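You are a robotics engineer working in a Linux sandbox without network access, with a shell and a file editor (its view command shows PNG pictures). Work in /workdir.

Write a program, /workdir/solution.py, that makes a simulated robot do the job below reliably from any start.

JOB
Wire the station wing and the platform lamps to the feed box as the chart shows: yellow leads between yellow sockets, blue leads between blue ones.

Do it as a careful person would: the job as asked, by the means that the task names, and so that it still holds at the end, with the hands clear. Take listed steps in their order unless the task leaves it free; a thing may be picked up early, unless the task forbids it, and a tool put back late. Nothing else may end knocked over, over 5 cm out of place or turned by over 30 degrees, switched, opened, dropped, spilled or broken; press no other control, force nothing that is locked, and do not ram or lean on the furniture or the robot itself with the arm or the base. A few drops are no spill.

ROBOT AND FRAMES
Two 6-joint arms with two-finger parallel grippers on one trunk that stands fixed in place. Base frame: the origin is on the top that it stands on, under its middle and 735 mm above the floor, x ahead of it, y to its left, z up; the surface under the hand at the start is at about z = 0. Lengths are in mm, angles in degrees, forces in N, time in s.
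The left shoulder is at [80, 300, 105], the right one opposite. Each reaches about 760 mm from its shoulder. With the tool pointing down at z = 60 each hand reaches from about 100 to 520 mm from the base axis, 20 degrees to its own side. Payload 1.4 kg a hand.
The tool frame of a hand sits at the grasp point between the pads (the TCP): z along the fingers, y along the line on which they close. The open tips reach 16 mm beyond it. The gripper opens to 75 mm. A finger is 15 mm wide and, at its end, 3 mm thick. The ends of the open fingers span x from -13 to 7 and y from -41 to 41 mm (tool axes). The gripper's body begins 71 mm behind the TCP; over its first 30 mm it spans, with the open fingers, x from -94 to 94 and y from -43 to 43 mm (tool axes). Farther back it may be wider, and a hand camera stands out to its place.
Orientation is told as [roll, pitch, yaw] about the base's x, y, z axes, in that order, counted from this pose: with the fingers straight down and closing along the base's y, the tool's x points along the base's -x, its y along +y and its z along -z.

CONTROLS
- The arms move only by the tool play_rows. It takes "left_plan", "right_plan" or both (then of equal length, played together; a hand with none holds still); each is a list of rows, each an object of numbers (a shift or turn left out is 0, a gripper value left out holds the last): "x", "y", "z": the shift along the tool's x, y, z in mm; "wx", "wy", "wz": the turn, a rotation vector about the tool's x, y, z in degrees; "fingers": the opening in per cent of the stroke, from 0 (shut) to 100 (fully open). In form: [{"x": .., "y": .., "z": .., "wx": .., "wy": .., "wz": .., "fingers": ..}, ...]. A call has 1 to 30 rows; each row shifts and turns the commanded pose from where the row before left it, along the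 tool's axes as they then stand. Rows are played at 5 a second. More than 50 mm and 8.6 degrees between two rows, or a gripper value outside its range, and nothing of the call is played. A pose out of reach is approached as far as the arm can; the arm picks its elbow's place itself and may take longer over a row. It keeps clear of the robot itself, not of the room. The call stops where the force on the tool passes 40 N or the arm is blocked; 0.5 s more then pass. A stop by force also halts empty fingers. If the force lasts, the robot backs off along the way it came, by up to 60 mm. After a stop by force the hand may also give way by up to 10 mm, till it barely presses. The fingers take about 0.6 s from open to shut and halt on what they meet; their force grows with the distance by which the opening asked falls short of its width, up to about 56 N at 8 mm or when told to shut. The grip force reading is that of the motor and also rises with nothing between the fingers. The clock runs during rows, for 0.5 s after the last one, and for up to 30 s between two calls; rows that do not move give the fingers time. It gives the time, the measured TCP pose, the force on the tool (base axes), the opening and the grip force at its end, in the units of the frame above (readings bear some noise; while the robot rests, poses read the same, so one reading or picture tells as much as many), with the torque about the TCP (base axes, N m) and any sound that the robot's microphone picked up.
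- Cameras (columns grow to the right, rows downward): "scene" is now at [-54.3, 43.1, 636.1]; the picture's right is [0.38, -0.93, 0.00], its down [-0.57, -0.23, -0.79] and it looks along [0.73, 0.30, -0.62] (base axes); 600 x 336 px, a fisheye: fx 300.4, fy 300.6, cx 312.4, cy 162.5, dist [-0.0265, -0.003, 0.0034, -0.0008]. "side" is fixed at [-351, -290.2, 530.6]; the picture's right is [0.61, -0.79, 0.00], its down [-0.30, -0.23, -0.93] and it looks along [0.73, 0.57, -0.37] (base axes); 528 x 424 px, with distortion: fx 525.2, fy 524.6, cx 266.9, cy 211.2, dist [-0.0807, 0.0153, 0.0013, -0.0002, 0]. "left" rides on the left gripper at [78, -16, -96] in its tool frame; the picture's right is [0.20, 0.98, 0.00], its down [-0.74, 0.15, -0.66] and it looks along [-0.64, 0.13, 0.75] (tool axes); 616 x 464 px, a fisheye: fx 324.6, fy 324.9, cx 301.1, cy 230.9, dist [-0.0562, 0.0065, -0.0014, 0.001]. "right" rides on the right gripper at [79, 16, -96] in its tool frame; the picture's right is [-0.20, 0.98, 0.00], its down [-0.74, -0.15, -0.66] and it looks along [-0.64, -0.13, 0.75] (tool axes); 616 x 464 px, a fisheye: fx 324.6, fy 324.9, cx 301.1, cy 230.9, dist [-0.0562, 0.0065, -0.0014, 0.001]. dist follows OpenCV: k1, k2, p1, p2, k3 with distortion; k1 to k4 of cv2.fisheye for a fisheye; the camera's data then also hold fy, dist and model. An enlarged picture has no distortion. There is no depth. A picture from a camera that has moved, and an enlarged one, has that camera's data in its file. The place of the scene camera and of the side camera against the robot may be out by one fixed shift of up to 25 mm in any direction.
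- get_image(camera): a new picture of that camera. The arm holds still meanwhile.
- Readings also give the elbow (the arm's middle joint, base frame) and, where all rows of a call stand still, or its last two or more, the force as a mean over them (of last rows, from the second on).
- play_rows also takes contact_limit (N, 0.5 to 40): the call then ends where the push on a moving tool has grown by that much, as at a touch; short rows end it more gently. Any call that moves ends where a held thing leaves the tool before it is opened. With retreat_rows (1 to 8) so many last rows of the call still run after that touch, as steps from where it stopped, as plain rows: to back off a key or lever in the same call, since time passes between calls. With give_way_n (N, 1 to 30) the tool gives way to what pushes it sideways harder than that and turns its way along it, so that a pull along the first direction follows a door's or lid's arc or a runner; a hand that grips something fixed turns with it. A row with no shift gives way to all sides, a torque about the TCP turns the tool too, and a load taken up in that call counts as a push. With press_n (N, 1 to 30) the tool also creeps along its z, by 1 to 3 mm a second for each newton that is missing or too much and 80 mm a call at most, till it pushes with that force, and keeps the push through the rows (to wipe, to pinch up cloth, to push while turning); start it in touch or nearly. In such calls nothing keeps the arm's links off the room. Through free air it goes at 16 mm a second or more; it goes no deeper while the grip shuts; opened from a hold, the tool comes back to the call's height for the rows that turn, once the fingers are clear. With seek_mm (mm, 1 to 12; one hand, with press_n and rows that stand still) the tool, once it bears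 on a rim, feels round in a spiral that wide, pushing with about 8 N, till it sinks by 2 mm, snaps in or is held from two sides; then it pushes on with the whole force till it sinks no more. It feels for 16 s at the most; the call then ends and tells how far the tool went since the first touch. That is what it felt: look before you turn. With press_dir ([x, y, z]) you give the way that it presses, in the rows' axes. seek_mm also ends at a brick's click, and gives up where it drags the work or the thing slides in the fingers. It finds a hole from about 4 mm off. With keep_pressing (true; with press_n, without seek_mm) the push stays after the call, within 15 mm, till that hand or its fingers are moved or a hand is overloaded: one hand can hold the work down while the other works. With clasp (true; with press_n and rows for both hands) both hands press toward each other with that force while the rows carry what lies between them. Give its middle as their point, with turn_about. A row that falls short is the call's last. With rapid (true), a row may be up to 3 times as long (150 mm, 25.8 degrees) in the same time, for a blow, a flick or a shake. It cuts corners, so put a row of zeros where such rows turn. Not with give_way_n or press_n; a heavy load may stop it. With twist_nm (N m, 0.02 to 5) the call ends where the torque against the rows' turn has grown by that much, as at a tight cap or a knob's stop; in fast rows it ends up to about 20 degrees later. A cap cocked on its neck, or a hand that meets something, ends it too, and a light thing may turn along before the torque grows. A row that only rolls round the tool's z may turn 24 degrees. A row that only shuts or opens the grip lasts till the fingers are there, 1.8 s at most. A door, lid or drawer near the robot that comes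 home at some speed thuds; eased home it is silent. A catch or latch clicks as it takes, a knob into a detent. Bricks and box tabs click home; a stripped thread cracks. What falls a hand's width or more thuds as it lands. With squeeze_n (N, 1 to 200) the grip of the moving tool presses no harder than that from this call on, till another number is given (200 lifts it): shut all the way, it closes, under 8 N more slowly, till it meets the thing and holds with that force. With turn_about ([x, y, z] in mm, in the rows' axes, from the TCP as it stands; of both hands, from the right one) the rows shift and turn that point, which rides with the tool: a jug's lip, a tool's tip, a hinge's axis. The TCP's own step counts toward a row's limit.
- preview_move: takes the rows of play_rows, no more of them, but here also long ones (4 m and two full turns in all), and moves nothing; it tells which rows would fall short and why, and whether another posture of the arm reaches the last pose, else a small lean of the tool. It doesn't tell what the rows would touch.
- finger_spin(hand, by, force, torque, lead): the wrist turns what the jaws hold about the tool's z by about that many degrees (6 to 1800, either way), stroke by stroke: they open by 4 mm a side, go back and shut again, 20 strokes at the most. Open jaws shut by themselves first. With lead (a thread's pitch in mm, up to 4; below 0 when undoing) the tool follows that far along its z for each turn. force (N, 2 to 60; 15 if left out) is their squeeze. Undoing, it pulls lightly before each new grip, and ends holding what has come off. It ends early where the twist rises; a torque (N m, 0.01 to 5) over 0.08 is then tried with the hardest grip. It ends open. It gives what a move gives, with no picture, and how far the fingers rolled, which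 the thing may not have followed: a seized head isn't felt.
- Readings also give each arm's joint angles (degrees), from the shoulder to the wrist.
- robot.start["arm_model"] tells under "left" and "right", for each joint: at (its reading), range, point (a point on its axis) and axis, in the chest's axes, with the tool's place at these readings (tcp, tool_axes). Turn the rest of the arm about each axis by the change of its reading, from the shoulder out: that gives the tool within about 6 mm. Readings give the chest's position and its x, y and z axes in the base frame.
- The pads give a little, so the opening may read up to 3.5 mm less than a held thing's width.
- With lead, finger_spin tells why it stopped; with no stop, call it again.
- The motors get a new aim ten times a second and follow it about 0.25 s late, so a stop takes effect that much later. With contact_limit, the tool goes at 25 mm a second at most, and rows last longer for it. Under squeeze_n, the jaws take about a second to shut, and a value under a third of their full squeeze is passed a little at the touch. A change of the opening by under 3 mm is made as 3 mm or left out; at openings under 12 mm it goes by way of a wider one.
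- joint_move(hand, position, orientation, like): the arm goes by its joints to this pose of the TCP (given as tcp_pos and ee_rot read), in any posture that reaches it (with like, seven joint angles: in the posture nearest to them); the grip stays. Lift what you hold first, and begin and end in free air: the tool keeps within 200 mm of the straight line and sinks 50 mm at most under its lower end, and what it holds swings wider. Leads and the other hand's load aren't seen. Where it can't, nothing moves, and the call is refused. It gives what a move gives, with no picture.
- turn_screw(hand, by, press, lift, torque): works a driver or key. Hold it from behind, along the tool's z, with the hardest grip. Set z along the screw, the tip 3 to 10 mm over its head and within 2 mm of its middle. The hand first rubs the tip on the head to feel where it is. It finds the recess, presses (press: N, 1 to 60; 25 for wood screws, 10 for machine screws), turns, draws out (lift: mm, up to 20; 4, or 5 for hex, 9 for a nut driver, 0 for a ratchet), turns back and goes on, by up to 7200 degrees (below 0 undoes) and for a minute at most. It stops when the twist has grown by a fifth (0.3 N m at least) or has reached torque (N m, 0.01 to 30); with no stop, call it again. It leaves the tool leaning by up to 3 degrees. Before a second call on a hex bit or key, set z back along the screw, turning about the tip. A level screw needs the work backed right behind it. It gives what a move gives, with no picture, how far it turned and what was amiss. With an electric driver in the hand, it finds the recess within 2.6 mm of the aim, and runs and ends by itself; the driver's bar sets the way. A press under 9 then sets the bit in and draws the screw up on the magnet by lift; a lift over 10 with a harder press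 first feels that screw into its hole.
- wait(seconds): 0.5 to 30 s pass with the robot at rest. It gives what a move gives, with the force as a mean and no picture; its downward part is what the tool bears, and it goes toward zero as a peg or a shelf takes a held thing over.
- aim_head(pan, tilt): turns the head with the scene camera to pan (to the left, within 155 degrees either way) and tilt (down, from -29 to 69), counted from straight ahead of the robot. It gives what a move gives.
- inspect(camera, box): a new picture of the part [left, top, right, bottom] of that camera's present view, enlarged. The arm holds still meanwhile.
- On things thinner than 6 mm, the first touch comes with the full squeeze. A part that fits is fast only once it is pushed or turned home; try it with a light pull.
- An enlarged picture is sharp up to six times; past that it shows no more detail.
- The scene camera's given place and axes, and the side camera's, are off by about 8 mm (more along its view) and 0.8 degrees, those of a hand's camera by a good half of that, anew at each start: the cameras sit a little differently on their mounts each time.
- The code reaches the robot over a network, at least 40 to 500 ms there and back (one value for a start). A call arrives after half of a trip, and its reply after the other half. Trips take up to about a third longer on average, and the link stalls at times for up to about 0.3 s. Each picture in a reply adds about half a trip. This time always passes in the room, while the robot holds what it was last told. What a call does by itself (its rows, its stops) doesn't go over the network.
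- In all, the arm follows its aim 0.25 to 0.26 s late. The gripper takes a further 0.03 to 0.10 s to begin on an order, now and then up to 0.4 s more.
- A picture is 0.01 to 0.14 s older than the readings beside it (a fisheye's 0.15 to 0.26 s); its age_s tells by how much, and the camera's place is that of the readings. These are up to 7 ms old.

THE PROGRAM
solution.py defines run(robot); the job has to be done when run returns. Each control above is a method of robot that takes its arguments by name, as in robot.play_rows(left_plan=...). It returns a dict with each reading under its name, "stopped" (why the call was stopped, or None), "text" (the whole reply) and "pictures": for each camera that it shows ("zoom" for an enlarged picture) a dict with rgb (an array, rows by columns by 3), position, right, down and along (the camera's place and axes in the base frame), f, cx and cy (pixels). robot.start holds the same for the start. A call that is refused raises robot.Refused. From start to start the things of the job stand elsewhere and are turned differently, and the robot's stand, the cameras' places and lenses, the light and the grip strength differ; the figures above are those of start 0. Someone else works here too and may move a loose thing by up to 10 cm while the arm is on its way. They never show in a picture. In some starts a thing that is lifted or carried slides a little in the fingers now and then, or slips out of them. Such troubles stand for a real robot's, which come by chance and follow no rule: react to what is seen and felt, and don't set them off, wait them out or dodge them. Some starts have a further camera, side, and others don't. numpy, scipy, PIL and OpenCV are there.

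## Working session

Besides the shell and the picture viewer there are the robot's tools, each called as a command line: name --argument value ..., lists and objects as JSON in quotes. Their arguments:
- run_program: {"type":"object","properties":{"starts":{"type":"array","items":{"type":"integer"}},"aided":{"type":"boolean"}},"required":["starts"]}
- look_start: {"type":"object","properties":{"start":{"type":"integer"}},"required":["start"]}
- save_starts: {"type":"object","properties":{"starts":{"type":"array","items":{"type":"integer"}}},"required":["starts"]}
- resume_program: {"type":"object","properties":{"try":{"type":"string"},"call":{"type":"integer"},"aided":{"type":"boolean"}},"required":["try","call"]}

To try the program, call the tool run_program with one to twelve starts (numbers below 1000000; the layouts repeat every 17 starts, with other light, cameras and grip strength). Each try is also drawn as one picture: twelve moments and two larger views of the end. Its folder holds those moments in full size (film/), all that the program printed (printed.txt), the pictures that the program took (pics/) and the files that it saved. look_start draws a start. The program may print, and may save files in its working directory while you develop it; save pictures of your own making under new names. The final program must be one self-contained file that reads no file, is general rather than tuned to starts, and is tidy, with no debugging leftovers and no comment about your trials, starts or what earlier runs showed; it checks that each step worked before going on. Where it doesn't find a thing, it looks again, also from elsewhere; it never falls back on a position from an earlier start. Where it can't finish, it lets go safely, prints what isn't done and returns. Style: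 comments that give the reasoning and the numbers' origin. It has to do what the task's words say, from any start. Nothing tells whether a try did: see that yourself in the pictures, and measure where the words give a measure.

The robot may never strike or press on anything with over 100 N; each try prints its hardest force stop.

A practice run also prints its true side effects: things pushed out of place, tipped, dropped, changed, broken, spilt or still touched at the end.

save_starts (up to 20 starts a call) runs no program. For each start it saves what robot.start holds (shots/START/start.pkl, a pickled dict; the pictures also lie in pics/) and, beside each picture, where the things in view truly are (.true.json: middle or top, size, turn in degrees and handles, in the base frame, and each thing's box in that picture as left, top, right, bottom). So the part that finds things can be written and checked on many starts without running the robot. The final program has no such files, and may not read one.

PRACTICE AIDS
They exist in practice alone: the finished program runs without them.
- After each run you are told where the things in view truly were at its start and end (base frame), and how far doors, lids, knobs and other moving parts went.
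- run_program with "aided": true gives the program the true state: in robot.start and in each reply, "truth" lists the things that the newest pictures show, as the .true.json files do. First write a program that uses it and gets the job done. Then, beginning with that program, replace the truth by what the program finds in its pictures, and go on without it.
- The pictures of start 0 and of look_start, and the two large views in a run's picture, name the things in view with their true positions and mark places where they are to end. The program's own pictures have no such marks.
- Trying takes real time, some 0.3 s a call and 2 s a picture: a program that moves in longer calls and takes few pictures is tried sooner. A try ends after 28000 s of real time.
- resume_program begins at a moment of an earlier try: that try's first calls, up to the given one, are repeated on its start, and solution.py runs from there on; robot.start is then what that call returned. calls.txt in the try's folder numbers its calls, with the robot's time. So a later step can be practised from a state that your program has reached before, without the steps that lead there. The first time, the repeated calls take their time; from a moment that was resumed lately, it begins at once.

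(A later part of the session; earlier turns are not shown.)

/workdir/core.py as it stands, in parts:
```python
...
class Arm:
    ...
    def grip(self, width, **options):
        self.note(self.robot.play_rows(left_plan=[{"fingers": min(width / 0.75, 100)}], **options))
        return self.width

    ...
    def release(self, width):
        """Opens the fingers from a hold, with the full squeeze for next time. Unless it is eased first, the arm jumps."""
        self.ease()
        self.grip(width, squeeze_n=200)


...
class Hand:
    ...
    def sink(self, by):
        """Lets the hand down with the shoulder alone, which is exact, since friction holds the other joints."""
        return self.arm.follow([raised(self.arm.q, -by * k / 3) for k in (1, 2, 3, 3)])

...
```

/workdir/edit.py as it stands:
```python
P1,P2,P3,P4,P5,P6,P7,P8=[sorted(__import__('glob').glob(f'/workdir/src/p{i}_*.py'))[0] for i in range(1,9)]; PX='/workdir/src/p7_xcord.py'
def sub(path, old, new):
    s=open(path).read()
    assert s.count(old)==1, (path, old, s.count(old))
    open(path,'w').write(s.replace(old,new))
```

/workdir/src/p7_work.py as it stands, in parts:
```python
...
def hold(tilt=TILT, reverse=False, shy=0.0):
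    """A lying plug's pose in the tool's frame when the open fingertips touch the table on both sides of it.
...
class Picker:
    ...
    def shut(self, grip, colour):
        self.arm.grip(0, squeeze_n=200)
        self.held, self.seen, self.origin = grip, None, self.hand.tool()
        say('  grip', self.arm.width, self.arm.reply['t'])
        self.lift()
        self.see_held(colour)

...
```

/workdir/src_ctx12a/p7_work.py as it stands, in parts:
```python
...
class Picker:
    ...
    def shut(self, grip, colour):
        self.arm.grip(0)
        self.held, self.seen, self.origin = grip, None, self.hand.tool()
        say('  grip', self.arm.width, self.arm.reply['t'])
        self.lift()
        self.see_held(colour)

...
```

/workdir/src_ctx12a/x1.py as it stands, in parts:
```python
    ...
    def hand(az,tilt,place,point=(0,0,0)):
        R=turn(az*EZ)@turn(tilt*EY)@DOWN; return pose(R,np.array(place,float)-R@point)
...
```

```bash
cd /workdir && cat src/p7_work.py
```

```text
# ---------------------------------------------------------------- picking up and putting down
# A plug lies flat but goes in upright, so the hand must turn by 90 degrees with it. It holds the
# plug leaning back as far as its body allows, and then stands 56 degrees from upright at the socket.

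TILT = 34.0
TILTS = (TILT, 25, 15, 5, -5, -15, -25)
FAR_TILT = -38  # reaches 60 mm farther, but the camera all but lies on the table
OPEN = 22.0   # 4.5 mm of play beside a plug, and clear of its neighbour 34 mm away
HOVER = 16.0  # the fingertips then pass 5 mm over a lying plug
DRAW = 35.0   # as much cord as has to lie straight to pass between the fingers
THINNEST = 7.5  # the pads give, so a plug's 11 to 13 mm read as 9.5 to 12; less is its cord, or nothing


def hold(tilt=TILT, reverse=False, shy=0.0):
    """A lying plug's pose in the tool's frame when the open fingertips touch the table on both sides of it.
    Its pin points to the camera's side unless `reverse`. At full tilt the fingers end 5 mm short of
    its shoulder: the pads then hold 16 mm of the body, which keeps it from pivoting under the push.
    To get past a neighbour, the hand can shy away from one side by some mm, and lean twice as many degrees."""
    axes = turn(-tilt * EY) @ turn((180 - 2 * shy) * EX)
    lowest = max(-axes[:, 2] @ corner for corner in product((7, -8), (-OPEN / 2, OPEN / 2), [16]))
    middle = axes @ (0.24 * tilt - 1.9, shy, AXIS_HEIGHT - lowest)
    axes = axes @ turn(180 * reverse * EZ)
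    return pose(axes, middle - axes @ MIDDLE)


def around(plug):
    return apply(plug, [(PIN + 3, 0, 0), (-40, 0, 0), (-13, 15, 0), (-13, -15, 0)])


class Picker:
    """Gets a lying plug into the fingers at full tilt."""

    def __init__(self, hand):
        self.hand, self.arm, self.calibration = hand, hand.arm, hand.calibration
        self.held = None    # the pose of the plug in the fingers, in the tool's frame
        self.seen = None    # the same in the camera's frame, once it has been measured
        self.origin = None  # the tool's pose where the fingers shut
        self.unlucky = []   # the poses at which a plug did not sit well after a pivot

    def leeway(self, plug, grip, obstacles, room=3.0):
        """How far the hand keeps off the obstacles with this grip; below 0 also where it cannot reach."""
        tool = flat(plug) @ inverse(grip)
        # Bent beyond 152 degrees, the elbow folds the hand against the arm's own foot.
        unfolded = 152 - self.calibration.joints(tool)[2]
        if min(self.hand.room(tool), unfolded) < room or self.hand.room(shifted(tool, HOVER * EZ)) < 0:
            return -99
        return clearance(tool, OPEN, obstacles)

    def best_grip(self, plug, colour, obstacles, top, failed=()):
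        """The cost, the arguments for `hold` and the leeway of the easiest grip on this plug."""
        options = []
        for tilt, reverse in product((*TILTS, FAR_TILT), (False, True)):
            detour = 250 if tilt == FAR_TILT else 60 if reverse else 0 if tilt == TILT else 15
            detour += sum(30 for old in failed if abs(old[0] - tilt) < 15 and old[1] == reverse)
            for shy in (0, 2, -2):
                leeway = self.leeway(plug, hold(tilt, reverse, shy), obstacles)
                if leeway == -99 and not shy:
                    break
                tool = flat(plug) @ inverse(hold(tilt, reverse, shy))
                risk = top.clutter(tool, plug, colour) + self.hand.stretch(self.calibration.joints(tool))
                options.append((detour + abs(tilt - 15) / 5 + 4 * abs(shy) + 6 * max(4 - leeway, 0) ** 1.5 + risk,
                                (tilt, reverse, shy), leeway))
        return min(options, default=(np.inf, None, -99))

    def free_place(self, plug, colour, grip, obstacles, top, anchor, socket):
        """The nearest pose to which the plug can be carried with this grip, and where it can be held at
        full tilt. `anchor` is where its cord is fast, if anywhere, and `socket` where it is to go."""
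        tilt, reverse, _ = grip
        heading, bend, foot, options = heading_of(plug[:3, 0]), top.bend(plug, colour), self.hand.foot(), []
        say('  bend', round(bend))
        for x, y, by in product(range(-290, -89, 20), range(-300, 301, 20), range(-180, 180, 10)):
            place = np.array([x, y, AXIS_HEIGHT])
            if anchor is None or np.linalg.norm(place - anchor) < 370:
                # The cord bends least if the plug swings about a point a finger's length behind it.
                swing = apply(plug, MIDDLE - 60 * EX) + (60 + DRAW / 2) * towards(heading + by)
                # The arm works best from 220 to 420 mm out.
                awkward = max(abs(np.linalg.norm((place - foot)[:2]) - 320) - 100, 0)
                # If the plug then has to come back by 250 mm, its cord curls up under it and lands on the socket.
                astray = max(abs(y - socket[1]) - 220, 0)
                options.append((np.linalg.norm(place - swing) + 1.3 * abs(by - bend) + 1.5 * awkward + 3 * astray, place, by))
        best = (np.inf, None)
        for cost, place, by in sorted(options, key=lambda option: option[0]):
            if cost > best[0]:
                break
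            target = lying(place, heading + by)
            # After a reversed grip the hand has to let go, and the cord then undoes up to half of the turn.
            then = [(0, hold(15)), (-np.clip(by / 2, -40, 40), hold(15))] if reverse else [(0, hold())]
            needs = [(0, hold(tilt, reverse)), *then, (0, hold(tilt, reverse) @ pose(place=(DRAW, 0, -10)))]
            if all(self.leeway(lying(place, heading + by + more), need, obstacles, 6) > 7 for more, need in needs):
                tool = target @ inverse(hold())
                cost += top.clutter(tool, plug, colour, 10) + 8 * self.hand.stretch(self.calibration.joints(tool))
                # A cord that has pulled or tipped its plug at some pose would do so again near there.
                cost += sum(max(60 - gap(target, old), 0) for old in self.unlucky)
                best = min(best, (cost, target), key=lambda b: b[0])
        if best[1] is None:
            raise Trouble("there is no free place to turn the plug at")
        return best[1]

    def go_over(self, tool, height, margin=40):
        """Travels to that height over this pose of the tool."""
        q = self.calibration.joints(tool)
        if self.hand.room(tool) < -5 or not self.hand.travel(self.hand.corrected(q, tool, shifted(tool, height * EZ)), margin):
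            raise Trouble("the hand cannot get there")

    def see_lying(self, guesses, colour):
        """The pose of the plug that lies near one of these poses, as the hand's camera sees it."""
        camera = self.hand.camera()
        close = self.hand.enlarged(camera, np.concatenate([around(guess) for guess in guesses]))
        plug, merit, height = None, 0, apply(guesses[0], MIDDLE)[2]
        starts = [(0, 0, 0), *((*by, 0) for by in ((6, 0), (-6, 0), (0, 4), (0, -4))),
                  (0, 0, 14), (0, 0, -14), (12, 0, 0), (-12, 0, 0)]
        for roll, (along, aside, by), guess in product((0, 30), starts, guesses):
            start = lying(apply(guess, MIDDLE + (along, aside, 0)), heading_of(guess[:3, 0]) + by) @ pose(turn(roll * EX))
            fit, share = fit_plug(close, camera, start, colour, (8, 5, 10, 5, 5, 4), self.hand.past_fingers)
            # A fit that floats over the table or sinks into it has most likely caught the wrong edges.
            share -= 0.02 * max(abs(apply(fit, MIDDLE)[2] - height) - 3, 0)
            if share > merit:
                plug, merit = fit, share
            if merit > 0.72:
                break
        say('  lying', merit and apply(plug, MIDDLE).round(1), merit and round(heading_of(plug[:3, 0])), merit and np.degrees(plug[2, :2]).round(0), round(merit, 2), (roll, along, aside, by))
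        dump('lying', close, camera=camera, guesses=guesses, colour=colour, tool=self.hand.tool(), width=self.arm.width, fit=plug, share=merit)
        if merit < 0.3:
            raise Trouble("the plug is not clearly seen")
        return plug

    def find(self, plug, colour):
        """Looks for the plug from above; the head's camera may have had it some mm wrong, or it was moved."""
        wide = self.hand.look()[0]
        middle, heading = apply(plug, MIDDLE), heading_of(plug[:3, 0])
        top = TopView([wide], self.hand.camera(), middle - 80, middle + 80)
        found = [apply(p, MIDDLE) for p, *_ in top.plugs(colour, 0.65) if abs(p[:3, 0] @ plug[:3, 0]) > 0.9]
        nearest = min(found, key=lambda place: np.linalg.norm(place - middle), default=middle)
        dump('find', wide, camera=self.hand.camera(), plug=plug, colour=colour)
        # Its twin lies 40 mm away.
        if np.linalg.norm(nearest - middle) > 18 + self.hand.stretch(self.arm.q):
            nearest = middle
        return self.see_lying([lying(nearest, heading), lying(middle, heading)], colour)

    def land(self, plug, colour, grip, width):
        """Sets the fingertips down on the table so that the plug lies at `grip` in the tool's frame.
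        They hover, looking and correcting, till the slanting way down will pass on either side of
        the plug's widest line and end at the right point of its length."""
        arm, hand = self.arm, self.hand
        # Open fingers hide less of the plug, but if they shut on the way down they could pinch a hanging cord.
        arm.grip(60 if width else 0)
        self.go_over(flat(plug) @ inverse(grip), 52)
        plug = self.find(plug, colour)
        arm.grip(width)
        goal = arm.q
        for attempt in range(6):
            axes = flat(plug)[:3, :3]
            up = axes @ (hand.rising(plug) @ axes * (HOVER, HOVER - AXIS_HEIGHT, HOVER))
            # The shoulder will also turn the hand on the way down, by up to 7 degrees.
            lean = self.calibration.tool(raised(self.calibration.joints(flat(plug) @ inverse(grip)), HOVER), 0)[:3, :3]
            wanted = pose(lean, apply(plug, MIDDLE) + up - lean @ apply(grip, MIDDLE))
            goal = hand.corrected(goal, hand.tool(), wanted, 1 if attempt < 2 else 0.7)
            if not hand.arrive(goal):
                raise Trouble("the hand met something over the plug")
            plug = self.see_lying([plug], colour)
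            miss = apply(hand.tool() @ grip, MIDDLE) - apply(plug, MIDDLE) - up
            along, aside, _ = (miss - miss[2] * hand.rising(plug)) @ axes
            say('  hover', round(along, 1), round(aside, 1), round(miss[2], 1))
            if max(abs(along) - 0.5, abs(aside), abs(miss[2]) - 3.5) < 1.3 + 0.3 * attempt:
                # Pressed onto the table, leaning fingers would skid forward; so they come down by steps.
                for short in (3, 0, -2):
                    height = apply(hand.tool() @ grip, MIDDLE)[2] - apply(plug, MIDDLE)[2]
                    if height > 1.3:
                        hand.sink(height - short)
                say('  landed', (apply(hand.tool() @ grip, MIDDLE) - apply(plug, MIDDLE)) @ flat(plug)[:3, :3], arm.reply['left_contact_force'])
                return plug
        raise Trouble("the fingers do not come to rest beside the plug")

    def nudge(self, plug, colour, way, obstacles):
        """Draws a plug so far away from the board with the shut fingers."""
        arm, hand, middle, skin = self.arm, self.hand, apply(plug, MIDDLE), skin_of([plug])
        # The tips, 6 mm thick, go down just behind the plug, or midway between its flat top and the box's face.
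        behind = skin[np.abs(skin[:, 1] - middle[1]) < 9, 0].max() + 5
        tip = np.array([min(behind, (middle[0] + FRONT) / 2 + 2), middle[1], 0])
        tall = obstacles[obstacles[:, 2] > DECK + 4]
        tools = [pose(turn(-15 * EY) @ turn(heading * EZ) @ turn(-tilt * EY) @ turn(180 * EX), tip) @ pose(place=-16 * EZ)
                 for heading in (90, -90) for tilt in (0, 10, -10, 20, -20)]
        tool = max(tools, key=lambda t: min(hand.room(t), 8) + min(clearance(t, 0, tall), 3))
        say('  NUDGE', way, tip, [round(hand.room(t)) for t in tools], round(hand.room(tool)), round(clearance(tool, 0, tall), 1))
        grip = inverse(tool) @ flat(plug)
        plug = self.land(plug, colour, grip, 0)
        # The soft wrist trails by some mm, so the readings have to tell when the stroke is done.
        goal, end = raised(arm.q, -6), apply(plug, MIDDLE)[0] - way + 6.4 + 3
        for _ in range(15):
            left = apply(hand.tool(), 16 * EZ)[0] - end
            say('  stroke', round(left, 1), apply(hand.tool(), 16 * EZ), arm.reply['left_contact_force'])
            if left < 1.5:
                break
            goal = hand.corrected(goal, hand.tool(), shifted(hand.tool(), -max(0.6 * left, 3) * EX))
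            arm.sweep([goal], 1, 5)
        dump('nudged', hand.picture())
        self.lift()

    def lift(self):
        """Lifts the hand off the table: first with the shoulder alone, then up and away from the board."""
        self.hand.sink(-12)
        self.hand.shift(35 * EZ - 8 * EX)

    def shut(self, grip, colour):
        self.arm.grip(0, squeeze_n=200)
        self.held, self.seen, self.origin = grip, None, self.hand.tool()
        say('  grip', self.arm.width, self.arm.reply['t'])
        self.lift()
        self.see_held(colour)

    def see_held(self, colour, close=None):
        """Measures how the plug sits in the fingers; it may have slid or turned since the last look."""
        if self.arm.width < THINNEST:
            self.held = None
            raise Trouble("the plug is not in the fingers")
        mount = self.calibration.mount()
        close = close or self.hand.enlarged(mount, around(self.held))

        def clear(points):
            return (np.abs(points[:, 1]) < 4) | (points @ (0.83, 0, 0.56) > 16)

        def fit(start, near, lowering=3):
            return fit_plug(close, mount, start, colour, (10, 8, 2, 4, 2, lowering), clear, near)

        def better(a, b):
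            return b if b[1] > a[1] else a

        # Gloss on the plug can make it look smaller, and so farther off. Hence it counts as being where it was
        # last seen, unless that fits clearly worse; and a new fit is tried nearer to the camera as well.
        best = kept = (None, 0) if self.seen is None else fit(mount @ self.seen, True, 0.1)
        if kept[1] < 0.75:
            best = (self.held, 0)
            for lower, shift, roll, pivot in product((0, 4), (0, -4, 4, 9), (0, 30), (0, -7, 7, -15)):
                best = better(best, fit(self.held @ pose(turn(pivot * EY) @ turn(roll * EX), (shift, 0, -lower)), False))
                if best[1] > 0.82:
                    break
            rough, sight = best[0], unit(apply(best[0], MIDDLE) - mount[:3, 3])
            for nearer, shift in product((4, 8), (0, -1, 1)):
                best = better(best, fit(shifted(rough, -nearer * sight) @ pose(place=shift * nearer / 8 * EX), True))
            best = best if best[1] > kept[1] + 0.1 else kept
< truncated lines 243-265 >
...or the calibration's doubt, and 3 N

    def let_go(self, width=OPEN):
        self.arm.release(width)
        self.held = None
        self.lift()

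    def put_back(self):
        """Ends a step that went wrong: whatever is in the fingers goes back to where it was taken from."""
        with suppress(Trouble):
            if self.held is not None:
                x, _, z = self.hand.tool()[:3, 3]
                if x > 2 * FRONT:  # over the board it first rises, or the pin would hook the arching cords
                    self.hand.shift(max(175 - z, 0) * EZ, 20)
                self.put_down(self.origin, 0)
        self.let_go()

    def trail(self, side):
        """Lays down a lead that hangs from the fingers anyhow, over the board's left or right `side` (1 or -1). Its plug
        is lifted clear of the arching cords, and then trailed along the table towards the lead's other end."""
        arm, hand, tool = self.arm, self.hand, self.hand.tool()
        _, y, z = tool[:3, 3]
        hand.shift((min(z + 160, 230) - z) * EZ - 20 * EX, 20)
        dump('lifted', hand.picture())
        upright = turn(heading_of(-tool[:3, 0]) * EZ) @ DOWN
        for aside, height in ((0, 190), (50, 90), (100, 45), (120, 30)):
            arm.sweep([hand.corrected(arm.q, hand.tool(), pose(upright, (-150, y - aside * side, height)))], 4, 20)
        dump('laid', hand.picture())
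        self.let_go(45)

    def pivot(self, target, colour, tilt):
        """Lays the plug down and leans the hand back to full tilt. The table keeps the plug level, so that
        it turns between the lightly shut pads and its cord cannot pull it away."""
        arm = self.arm
        self.put_down(target @ inverse(hold(tilt)))
        # Where the hand stopped is where the table is; it aims under that, to keep in touch with 4 N.
        level = apply(self.hand.tool() @ hold(tilt), MIDDLE)[2]
        target = shifted(target, (level - AXIS_HEIGHT - 2 - 4 * self.hand.give()) * EZ)
        say('  down', level - AXIS_HEIGHT, arm.reply['left_contact_force'])
        arm.grip(0, squeeze_n=5)
        arm.follow([self.calibration.joints(target @ inverse(hold(t)))
                    for t in np.linspace(tilt, TILT + 1, int((TILT - tilt) / 3) + 2)[1:]])
        height = apply(self.hand.tool() @ hold(), MIDDLE)[2] - level
        say('  pivoted', difference(self.hand.tool(), target @ inverse(hold()))[:5], round(height, 1), arm.width, arm.reply['left_contact_force'])
        self.hand.sink(max(height, 0) + 3)  # the calibration is 3 mm out between postures that differ so much
        self.shut(hold(), colour)

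    def grasp(self, plug, colour, grip):
        self.land(plug, colour, hold(*grip), OPEN)
        self.shut(hold(*grip[:2]), colour)

    def make_ready(self, plug, colour, grip, obstacles, top, anchor, socket, later):
        """Tells whether the plug that was grasped is now held as it must be. If it is meant for `later`, or was
        grasped the wrong way round, it is laid down instead where it will be easy to get."""
        tilt, reverse, _ = grip
        if tilt == TILT and not (reverse or later) and self.sits_well():
            return True
        target = self.free_place(plug, colour, grip, obstacles, top, anchor, socket)
        say('  CLEAR to' if later else '  TURN to' if reverse else '  REGRIP at', apply(target, MIDDLE).round(0), round(heading_of(target[:3, 0])))
        if reverse or later:
            self.put_down(target @ inverse(hold(tilt, reverse)))
            self.let_go()
            return False
        self.pivot(target, colour, tilt)
        if not self.sits_well():
            self.unlucky.append(target)
            raise Trouble("the plug does not sit well in the fingers")
        return True


# ---------------------------------------------------------------- plugging in

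HOME = 13.0  # a pin that is seen this deep, of its 14 mm, is home


class Plugger:
    """Puts the held plug into a socket."""

    def __init__(self, picker, socket, colour):
        self.picker, self.hand, self.arm, self.calibration = picker, picker.hand, picker.arm, picker.calibration
        self.socket, self.colour = socket, colour
        self.camera = None  # the camera's pose at the last look
        self.tip = None     # and where the pin's tip was then, counted from the socket

    def upright(self, grip, wish=0):
        """The pose of a plug that is home in the socket, for a hand with this grip that heads as near
        to `wish` as its joints and the neighbouring plugs allow."""
        radial = heading_of(self.socket - self.hand.foot())
        neighbours = skin_of(standing(other) for other in self.hand.taken if (other != self.socket).any())

        def merit(heading):
            tool = standing(self.socket, heading) @ inverse(grip)
            return (min(self.hand.room(tool), 12) * 10 + min(clearance(tool, OPEN, neighbours), 8) * 10
                    - abs(heading - wish) * 0.6 - abs(heading - radial) * 0.5)

        return standing(self.socket, max(range(-45, 46, 5), key=merit))

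    def see(self, camera):
        """Measures the camera's pose, which is near `camera`, and the place of the pin's tip. Plug and socket
        are seen in the same picture, so that the arm's errors play no part."""
        to_tool = inverse(self.calibration.mount())
        points = np.r_[around(camera @ to_tool @ self.picker.held), [self.socket + (0, 12, -4), self.socket - (0, 12, 4)]]
        close, wide = self.hand.enlarged(camera, points), self.hand.picture()
        self.picker.see_held(self.colour, close)
        best = (camera, None, 0, 0)
        for drop in (0, 4, -4, 8):
            best = max(best, track_board([wide], shifted(camera, -drop * EZ)), key=lambda fit: fit[3])
            if best[2] > 0.7:
                break
        camera, _, share, _ = track_board([close, wide], best[0], (5, 3, 3))
        say('  socket tip', (apply(camera @ self.picker.seen, PIN * EX) - self.socket).round(1), 'lean', -np.degrees((camera @ self.picker.seen)[:2, 0]).round(1), round(share, 2), self.arm.reply['left_contact_force'])
        dump('see', wide, camera=camera)
        if share < 0.4:
            raise Trouble("the socket is not clearly seen")
        self.camera, self.tip = camera, apply(camera @ self.picker.seen, PIN * EX) - self.socket

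    def depth(self, before, likely):
        """How deep the pin is in the hole; as `before` if that cannot be seen. A snap tells that it is all but home."""
        depth = before
        with suppress(Trouble):
            self.see(shifted(self.camera, -(PIN if self.arm.snapped else likely) * EZ - self.tip))
            # Within 12 mm of a socket, only its hole lets the pin go lower than the box's top.
            depth = -self.tip[2] * (np.linalg.norm(self.tip[:2]) < 12)
        return max(depth, 12 * self.arm.snapped)

    def aim(self, home):
        """Brings the pin's tip to 3.5 mm over where it would enter a plug at `home`."""
        hand, goal = self.hand, self.arm.q
        hole = home[:3, 3] - self.socket
        # On the way down the shoulder will lean the plug 2 degrees forward, so it starts leaning back.
        home = home @ pose(place=PIN * EX) @ pose(turn(2 * EY)) @ pose(place=-PIN * EX)
        self.camera = hand.look()[1]
        dump('aim', LAST[0], camera=self.camera)
        self.picker.see_held(self.colour)
        for attempt in range(8):
            if not self.picker.sits_well(0.8):
                raise Trouble("the plug has slid in the fingers")
            # The plug's roll about its own axis is of no account.
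            axis = self.picker.held[:3, 0]
            up = unit(np.cross(axis, -EY))
            held = pose(np.c_[axis, np.cross(up, axis), up], self.picker.held[:3, 3])
            wanted = shifted(home, PIN * EZ + (9 if attempt == 0 else 3.5) * hand.rising(home)) @ inverse(held)
            goal = hand.corrected(goal, self.camera @ inverse(self.calibration.mount()), wanted, 1 if attempt < 2 else 0.6)
            before = hand.camera()
            if not hand.arrive(goal, steeply=False):
                raise Trouble("the hand met something over the socket")
            self.see(hand.camera() @ inverse(before) @ self.camera)
            # The hole's funnel takes the pin from 2 mm off.
            if np.linalg.norm(self.tip - hole - self.tip[2] * hand.rising(home)) < 0.7 + 0.2 * attempt and self.tip[2] < 11:
                return
        raise Trouble("the pin does not come to rest over the socket")

    def push(self, force):
        """Presses down on the plug, or pulls if the force is below 0. 25 N would bend the soft wrist by 25 degrees, so
        each joint is commanded ahead of where it is by just its share of a straight force, and by its friction."""
        arm, board = self.arm, self.calibration.board()
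        lead = lead_for(arm.q, apply(board, self.socket), -force * board[:3, 2])
        friction = np.sign(force) * np.array([0, LAG_UP[1], LAG_UP[2], -LAG_DOWN[3], 0, 0])
        commands = np.linspace(arm.command, arm.q + lead + friction, 4)[1:]
        say('  press', force, (arm.command - arm.q).round(1), (np.array(arm.reply['left_contact_force']) @ board[:3, :3]).round(1))
        return arm.reaches(commands) and arm.play(commands, 2)

    def drive_home(self, depth, forces):
        """Presses with these forces in turn, till the plug is seen to be home; tells how deep it got."""
        first = inverse(tool_at(self.arm.q))
        for force in forces:
            if depth > HOME:
                break
            # If the hand has turned by 7 degrees, the plug is turning in the fingers.
            holding = self.push(force) and np.linalg.norm(turn_of(first @ tool_at(self.arm.q))) < 7
            if self.arm.snapped or depth > 11 or not holding or force == forces[-1]:
                depth = self.depth(depth, max(depth, 9))
            if not holding:
                break
        return depth

    def leave(self):
        """Lets go of the standing plug and draws the fingers straight back."""
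        self.arm.release(OPEN)
        self.picker.held = None
        self.hand.shift(-45 * self.hand.tool()[:3, 2], 8)

    def approach(self, home, from_behind):
        """Brings the pin's tip to 36 mm over the box. Cords that hang in front of the socket would be pushed onto it
        by a plug from the front; so it then passes over their arches, 100 mm high, and comes down behind them."""
        stops = [home[:3, 2] * -12 + height * EZ for height in (120, 85, 50)] if from_behind else [home[:3, 2] * 25 + 50 * EZ]
        way = [self.calibration.joints(shifted(home @ inverse(hold()), stop)) for stop in stops]
        if from_behind:
            way.insert(0, self.calibration.joints(shifted(home @ inverse(hold()), home[:3, 2] * 100 + 120 * EZ)))
        if not (self.hand.travel(way[0]) and self.arm.sweep(way)):
            raise Trouble("the plug slipped or the hand met something on the way to the socket")

    def insert(self, wish, from_behind):
        """Puts the held plug into the socket and lets go of it; tells how deep it stands."""
        arm, hand, home = self.arm, self.hand, self.upright(hold(), wish)
        say('  SOCKET', self.socket[1], round(heading_of(-home[:3, 2])))
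        self.approach(home, from_behind)
        aside = np.zeros(3)
        for _ in range(4):
            self.aim(shifted(home, aside))
            arm.snapped = False
            # The pin slides in freely for 4 mm; if it has not under 8 N, it stands on the rim.
            hand.sink(self.tip[2] + 5)
            self.push(8)
            depth = self.depth(0, 5)
            # Beyond 22 N the wrist trails so far that the robot may take the arm to be blocked.
            depth = self.drive_home(depth, range(10, 23, 2) if depth > 2 else ())
            if depth > 4:
                self.leave()
                say('  INSERTED', arm.snapped, round(depth, 1), arm.reply['t'])
                return depth
            say('  MISSED', self.tip)
            aside = np.clip(aside - 0.3 * self.tip * (1, 1, 0), -1.5, 1.5)
            arm.ease()
            hand.shift(20 * EZ, 5)
        raise Trouble("the pin does not find the hole")

    def pull_out(self):
        """Pulls ever harder, till the hand has risen by more than the pin's length; tells whether it has."""
        self.arm.ease()
        start = self.hand.tool()[2, 3]
        return any(self.push(-force) and self.hand.tool()[2, 3] > start + PIN + 4 for force in range(4, 33, 3))

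    def take_hold(self, depth):
        """Grips a plug that stands so deep in the socket; tells whether one is there.
        A steeper grip than the first halves the lever on the wrist, so that it can push harder."""
        arm, hand = self.arm, self.hand
        for steeper in (26, 21, 16, 10, 0):
            grip = hold() @ pose(place=MIDDLE + 2 * EX) @ pose(turn(steeper * EY)) @ pose(place=-MIDDLE - 2 * EX)
            tool = shifted(self.upright(grip), (PIN - depth) * EZ) @ inverse(grip)
            if hand.room(tool) > 6:
                break
        say('  SEAT', self.socket[1], round(depth, 1), steeper, round(heading_of(tool[:3, 2])))
        arm.grip(OPEN)
        if not hand.travel(self.calibration.joints(shifted(tool, -60 * tool[:3, 2]))):
            raise Trouble("the way to the socket is blocked")
        goal, self.camera = arm.q, hand.look()[1]
        for back in (25, 0, 0, 0, 0):
            goal = hand.corrected(goal, self.camera @ inverse(self.calibration.mount()), shifted(tool, -back * tool[:3, 2]))
            if not hand.arrive(goal):
                self.leave()
                raise Trouble("the hand met something at the socket")
            self.camera = hand.look()[1]
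            dump('seat', LAST[0], camera=self.camera)
            say('  seat', back, difference(self.camera @ inverse(self.calibration.mount()), tool).round(1))
            if np.linalg.norm((self.camera @ inverse(self.calibration.mount()) - tool)[:3, 3]) < 2:
                break
        self.picker.held, self.picker.seen, self.tip, arm.snapped = grip, None, -depth * EZ, False
        return arm.grip(0) > THINNEST

    def seat(self, depth, last):
        """Pushes home a plug that stands only so deep in the socket; tells how deep it then is, or None if none is there.
        If even the `last` push fails, a cord lies under the plug or it stands beside the hole; it is then taken off
        and laid on the table."""
        depth = max(depth, self.drive_home(depth, (6, 10, 14, 17, 20, 23, 26, 29, 32, 35))) if self.take_hold(depth) else None
        say('  SEATED', self.arm.snapped, depth, self.arm.width, self.arm.reply['t'])
        if last and depth is not None and depth <= HOME and self.pull_out():
            say('  SEAT pulled out', self.arm.width, self.arm.reply['t'])
            self.arm.ease()
            self.picker.trail(np.sign(self.socket[1]))
            return None
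        self.leave()
        return depth
```

```bash
cd /workdir && python3 - <<'E'
from edit import *
sub(P7, """        self.hand.sink(max(height, 0) + 3)  # the calibration is 3 mm out between postures that differ so much
        self.shut(hold(), colour)""", """        self.hand.sink(max(height, 0) + 3)  # the calibration is 3 mm out between postures that differ so much
        # For a moment the fingers are just loose, so that both they and the plug come down flat on the table.
        arm.release(16)
        self.hand.sink(5)
        self.shut(hold(), colour)""")
sub(P7, "self.arm.grip(0, squeeze_n=200)", "self.arm.grip(0)")
E
diff -r src src_ctx12a; cat src/p8_job.py; sed -n 240,270p src/p7_work.py
```

```text
diff -r src/p8_job.py src_ctx12a/p8_job.py
48c48
<         return x > -74 and abs(y) < END
---
>         return x > -64 and abs(y) < END
192c192
<             if end.tries < 20 and cost < best[0]:
---
>             if end.tries < 12 and cost < best[0]:


# ---------------------------------------------------------------- the job

CHART = (("STATION WING", "WING"), ("PLATFORM", "LAMPS"))
# Ever wider searches for plugs: how far the parked arm swings, in case that it hides one,
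# and the least mark that counts, in case that cords lie across one.
SEARCHES = ((0, 1.35), (-40, 1.35), (25, 1.15), (0, 0.95))
PATIENCE = 3000  # seconds after which no new step is begun: three times what eight plugs take


class End:
    """One end of a lead, and the socket that it is meant for."""

    def __init__(self, plug, pair, colour):
        self.plug, self.seen = plug, True  # where its plug was last seen lying, and whether that was just now
        self.pair, self.socket = pair, socket_place(pair, colour)
        self.depth = None  # how deep the hand left it in the socket; 0 if the hand got there but cannot tell
        self.stands = False  # whether it is seen to be there
        self.tries, self.nudges, self.pushes = 0, 0, 0  # how often it was gone for, nudged free and pushed once more
        self.failed = []  # the grips that came to nothing where it lies now
        self.before = None  # where the head's map had its colour before it was last lifted
        self.reached = False  # whether it was then taken to the socket
        self.lost = False  # whether to go by its cord if it is not seen
        self.fetches, self.holds = 0, []  # how often it was to be fetched by its cord, and where that was taken hold of

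    @property
    def home(self):
        return self.depth is not None and self.depth > HOME

    @property
    def done(self):
        return self.stands and self.home

    @property
    def astray(self):
        """Whether its plug was lost at the socket, or lies where the fingers do not get it."""
        return not self.stands and self.fetches < 6 and (len(self.failed) > 2 if self.seen else self.lost and not self.home)

    @property
    def at_feed_box(self):
        return abs(self.socket[1]) < STRIP

    @property
    def hemmed_in(self):
        """Whether its plug lies so near the board that the fingers could not get it once cords hang there."""
        x, y, _ = apply(self.plug, MIDDLE)
        return x > -74 and abs(y) < END


class Lead:
    def __init__(self, colour, plugs, pairs):
        """Seen along the plugs, the left one goes to the left socket; the other way round,
        the cord would twist into a loop over the sockets."""
        plugs = plugs if apply(inverse(plugs[0]), plugs[1][:3, 3])[1] < 0 else plugs[::-1]
        self.colour, self.handled = colour, False
        self.ends = [End(plug, pair, colour) for plug, pair in zip(plugs, sorted(pairs, key=PAIRS.get, reverse=True))]

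    @property
    def loose(self):
        return [end for end in self.ends if not end.stands]

    @property
    def anchor(self):
        """Where its cord is fast, if anywhere."""
        return next((end.socket for end in self.ends if end.stands), None)

    def unlikeness(self, plugs):
        """How unlikely it is that its loose plugs now lie there (None: are not seen). A lead that the hand has
        left alone lies as before, or was shifted as a whole; the square root lets one plug go far."""
        before = [end.plug for end in self.loose]
        cost = sum(15 if new is None else np.sqrt(gap(new, old)) * (0.5 if self.handled else 1)
                   for new, old in zip(plugs, before))
        if len(plugs) == 2 and plugs[0] is not None and plugs[1] is not None:
            cost = min(cost, 7 + 2 * np.sqrt(gap(plugs[0] @ inverse(before[0]) @ before[1], plugs[1])))
        return cost


def pair_up(colour, plugs):
    """The two leads of a colour. A lead is laid out doubled, with its plugs side by side.
    The one whose cord lies farther left goes to the station, which is on the left."""
    def apart(a, b):
        return min(gap(a @ pose(place=(0, side, 0)), b) for side in (-40, 40))

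    order = min(permutations(plugs, 4), key=lambda p: apart(*p[:2]) + apart(*p[2:]))
    couples = sorted((order[:2], order[2:]), key=lambda couple: -apply(couple[0], (-150, 0, 0))[1])
    return [Lead(colour, couple, pairs) for couple, pairs in zip(couples, CHART)]


class Job:
    def __init__(self, robot):
        self.robot, self.arm, self.survey = robot, Arm(robot), Survey(robot)
        self.hand = self.picker = None
        self.leads = []
        self.missed = []  # the poses at which the hand found no plug to hold

    def park_right_hand(self):
        """The right hand has no part in the job; it goes up and back, clear of the cords."""
        start = self.robot.start
        roll, pitch, yaw = start["right_ee_rot"]
        tool = pose(turn(yaw * EZ) @ turn(pitch * EY) @ turn(roll * EX) @ DOWN, start["right_tcp_pos"])
        step = inverse(tool) @ pose(turn(-30 * EY) @ DOWN, (310, -300, 300))
        count = int(max(np.linalg.norm(step[:3, 3]) / 30, np.linalg.norm(turn_of(step)) / 6)) + 1
        self.robot.play_rows(right_plan=rows_for(step, count))

    def prepare(self):
        self.park_right_hand()
        q = self.arm.q
        self.arm.sweep([np.r_[q[0], PARKED[1:]], PARKED])
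        if not self.survey.find_board():
            raise Trouble("the board was not found")
        say('board', self.survey.board[:3, 3], heading_of(self.survey.board[:3, 0]))
        self.hand = Hand(self.robot, self.arm, self.survey.board)
        self.picker = Picker(self.hand)
        if not self.hand.calibrate():
            raise Trouble("the hand's camera did not find the board")

    def ends(self):
        return [(lead, end) for lead in self.leads for end in lead.ends]

    def lying(self):
        return [(lead, end) for lead, end in self.ends() if end.seen and not end.stands]

    def loose_plugs(self, colour, count, least):
        """The poses of up to `count` lying plugs. A place loses credit each time that nothing was got there."""
        marked = [(mark - 0.15 * sum(gap(plug, other) < 12 for other in self.missed), plug)
                  for plug, mark in self.survey.plugs(colour, count + (1 if least > 1.3 else 4), self.hand.taken)]
        plugs = []
        for mark, plug in sorted(marked, key=lambda pair: -pair[0]):
            if mark > least and all(np.linalg.norm(apply(plug, MIDDLE) - apply(other, MIDDLE)) > 11 for other in plugs):
                plugs.append(plug)
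        return plugs[:count]

    def look(self, swing, least):
        """Sees which plugs stand in their sockets, finds the loose ones anew and tells each to its lead."""
        parked = PARKED + (swing, 0, 0, 0, 0, 0)
        if not self.hand.travel(parked):
            self.arm.grip(75)  # in case that a cord has caught on the fingers
            self.hand.travel(parked)
        self.survey.look()
        for lead, end in self.ends():
            end.stands = end.depth is not None and self.survey.filled(end.socket, lead.colour) > (0.2 if end.depth else 0.55)
        self.hand.taken = [end.socket for _, end in self.ends() if end.stands]
        for colour in OUTSIDE:
            leads = [lead for lead in self.leads if lead.colour == colour]
            loose = [end for lead in leads for end in lead.loose]
            if not leads:
                plugs = self.loose_plugs(colour, 4, least)
                self.leads += pair_up(colour, plugs) if len(plugs) == 4 else []
            elif loose:
                plugs, first = self.loose_plugs(colour, len(loose), least), len(leads[0].loose)
                order = min(permutations(plugs + [None] * (len(loose) - len(plugs))),
                            key=lambda p: leads[0].unlikeness(p[:first]) + leads[1].unlikeness(p[first:]))
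                for end, plug in zip(loose, order):
                    end.seen = plug is not None
                    end.plug = plug if end.seen else end.plug
                    say_if(not end.seen, 'NOTE unseen', colour, end.pair)
                for lead in leads:
                    lead.handled &= not all(end.seen for end in lead.loose)

    def obstacles(self, end):
        return self.hand.obstacles(other.plug for _, other in self.lying() if other is not end)

    def turn_of_hand(self, end):
        """The heading that the hand should have at this end's socket. A plug's cord arches to the hand's side,
        along the feed box, and would come down on the other pair's sockets. So the pair that is filled first
        gets a hand turned by 40 degrees, which lays its cords to the front: the one that the arm can reach so."""
        wish = 40 * np.sign(heading_of(-self.hand.foot()))
        return wish if end.at_feed_box and wish * end.socket[1] < 0 else 0

    def turn_at_feed_box(self, end):
        """The feed box comes last, and each of its pairs is filled from the middle outwards."""
        return 300 + 120 * (self.turn_of_hand(end) == 0) + 1.5 * abs(end.socket[1])

    def rank(self, lead, end):
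        """The order of the ends. Those for the station and the platform come first, the lead nearest the board
        first, while no cords hang there; and so does any plug that has to be got away from the board."""
        if not end.at_feed_box or end.hemmed_in:
            return -0.6 * max(other.plug[0, 3] for other in lead.loose)
        return self.turn_at_feed_box(end)

    def choose(self):
        """The next step, if there is one."""
        for lead, end in self.ends():
            if end.stands and not end.done and end.pushes < 2:
                return partial(self.seat, lead, end)
            if end.astray:
                return partial(self.fetch, lead, end)
        best = (np.inf, None)
        for lead, end in sorted(self.lying(), key=lambda pair: self.rank(*pair)):
            cost = self.rank(lead, end) + 12 * end.tries ** 2
            if end.tries < 20 and cost < best[0]:
                effort, grip, leeway = self.picker.best_grip(end.plug, lead.colour, self.obstacles(end), self.survey.top, end.failed)
                say('    option', lead.colour, end.pair, apply(end.plug, MIDDLE).round(0), round(heading_of(end.plug[:3, 0])), round(cost), np.round(effort), grip, round(leeway, 1))
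                cost += min(effort, 200) / 5
                if grip is not None and cost < best[0]:
                    best = (cost, partial(self.plug_in, lead, end, grip, leeway))
        return best[1]

    def make_room(self, end, leeway):
        """Nudges this end's plug or a neighbour, if that gives the fingers more room; tells whether it did."""
        def leeway_after(moved, way):
            plugs = {other: shifted(other.plug, -way * (other is moved) * EX) for _, other in self.lying()}
            plug = plugs.pop(end)
            obstacles = self.hand.obstacles(plugs.values())
            return max(self.picker.leeway(plug, hold(tilt), obstacles) for tilt in TILTS)

        options = [(min(leeway_after(other, way), 9) - way / 20, lead, other, way) for lead, other in self.lying()
                   if np.linalg.norm((other.plug - end.plug)[:3, 3]) < 50 for way in (6, 9, 12, 15, 20)]
        after, lead, other, way = max(options, key=lambda option: option[0], default=(-99, None, None, 0))
        if after > leeway + 1:
            lead.handled = True
            end.nudges += 1
            self.picker.nudge(other.plug, lead.colour, way, self.obstacles(other))
        return after > leeway + 1

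    def plug_in(self, lead, end, grip, leeway):
        say('PLUG', lead.colour, end.pair, apply(end.plug, MIDDLE).round(0), round(heading_of(end.plug[:3, 0])), grip, round(leeway, 1), self.arm.reply['t'])
        end.tries += 1
        lead.handled = True
        try:
            # After three nudges, every other try is a grip, however tight.
            if leeway < 2.5 and (end.nudges < 3 or end.tries % 2) and self.make_room(end, leeway):
                return
            self.picker.grasp(end.plug, lead.colour, grip)
        except Trouble:
            end.failed.append(grip)
            self.missed.append(end.plug)
            raise
        end.failed, end.before, end.reached, end.lost = [], self.survey.top.colour[lead.colour] > 0.3, False, False
        later = end.at_feed_box and end.hemmed_in and any(
            self.rank(*pair) < self.turn_at_feed_box(end) for pair in self.lying() if pair[1] is not end)
        if self.picker.make_ready(end.plug, lead.colour, grip, self.obstacles(end), self.survey.top, lead.anchor, end.socket, later):
            end.depth, end.pushes, end.reached, end.lost = 0, 0, True, True
            wish = self.turn_of_hand(end)
            end.depth = Plugger(self.picker, end.socket, lead.colour).insert(wish, end.at_feed_box and not wish)

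    def seat(self, lead, end):
        end.pushes += 1
        # A plug that stands by itself is about half way in, if not more.
        end.depth = Plugger(self.picker, end.socket, lead.colour).seat(max(end.depth, 7), end.pushes == 2)
        end.lost = lead.handled = True

    def fetch(self, lead, end):
        say('PLUG fetch', lead.colour, end.pair, end.seen, self.arm.reply['t'])
        end.fetches += 1
        end.lost, end.failed, lead.handled = False, [], True
        place = end.socket if end.reached and not end.seen else apply(end.plug, MIDDLE)
        Fetcher(self.picker, self.survey, lead.colour, place).fetch(end.before, end.holds)
        end.lost = True

    def undone(self):
        done = [(end.pair, lead.colour) for lead, end in self.ends() if end.done]
        return [f"{colour} at {pair}" for pairs in CHART for pair in pairs for colour in OUTSIDE if (pair, colour) not in done]

    def work(self):
        """Looks, takes a step and looks again, till all plugs are seen to stand or no search finds anything to do."""
        search = 0
        while search < len(SEARCHES):
            say_if(search, 'NOTE search', search)
            self.look(*SEARCHES[search])
            snapshot(self)  # DEV
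            if not self.undone():
                break
            for _, end in self.ends():
                end.lost |= search == len(SEARCHES) - 1
            step = self.choose() if self.arm.reply["t"] < PATIENCE else None
            search = 0 if step else search + 1
            try:
                if step:
                    step()
            except (Trouble, self.robot.Refused) as trouble:
                say('TROUBLE', trouble)
                print("Trying anew:", trouble)
                self.picker.put_back()


def run(robot):
    job = Job(robot)
    try:
        job.prepare()
        job.work()
    except (Trouble, robot.Refused) as trouble:
        print("Stopped:", trouble)
    say('RSS', __import__('resource').getrusage(0).ru_maxrss // 1024)
    say('FINAL', [(end.pair[:1] + lead.colour[0], round(float(end.depth or 0), 1)) for lead, end in job.ends()])
    print("Not plugged in: " + ", ".join(job.undone()) if job.undone() else "All eight plugs are home.")
            for nearer, shift in product((4, 8), (0, -1, 1)):
                best = better(best, fit(shifted(rough, -nearer * sight) @ pose(place=shift * nearer / 8 * EX), True))
            best = best if best[1] > kept[1] + 0.1 else kept
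        say('  held', best[1] and turn_of(inverse(hold()) @ best[0]).round(0), best[1] and (apply(inverse(hold()) @ best[0], MIDDLE) - MIDDLE).round(1), round(best[1], 2), self.arm.width, 'kept' if best is kept else 'new')
        dump('held', close, camera=mount, guess=self.held, colour=colour, width=self.arm.width, fit=best[0], share=best[1])
        if best[1] < 0.4:
            raise Trouble("the plug in the fingers is not clearly seen")
        self.held, self.seen = best[0], inverse(mount) @ best[0]

    def sits_well(self, slack=0.0):
        """Whether the held plug's shoulder stands clear of the fingertips, with enough of its body between them.
        With the hand over 62 degrees from upright at the socket, its camera would touch the table.
        The `slack` is for measuring a second time what has passed once."""
        along, _, up = apply(inverse(hold()) @ self.held, MIDDLE) - MIDDLE
        lean = np.degrees(np.arccos(self.held[2, 0]))
        return max(abs(along - 0.5) - 4.8, abs(up + 0.5) - 4.3, abs(lean - 52) - 9.5, self.arm.width - 13.2) < slack

    def put_down(self, tool, draw=DRAW):
        """Brings the hand down at this pose, till the fingertips bear on the table. On the way it draws the plug
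        forward, low over the table: a cord that bent aside would get under a finger and tip the plug up."""
        behind = shifted(tool, -draw * flat(tool @ self.held)[:3, 0])
        self.go_over(behind, 30, 20)
        low = [raised(self.calibration.joints(place), 10) for place in (behind, tool)]
        self.arm.sweep(low, 3, 12)
        self.hand.arrive(low[1])
        self.hand.sink(13 + 3 * self.hand.give())  # 3 mm for the calibration's doubt, and 3 N

    def let_go(self, width=OPEN):
        self.arm.release(width)
        self.held = None
        self.lift()
```

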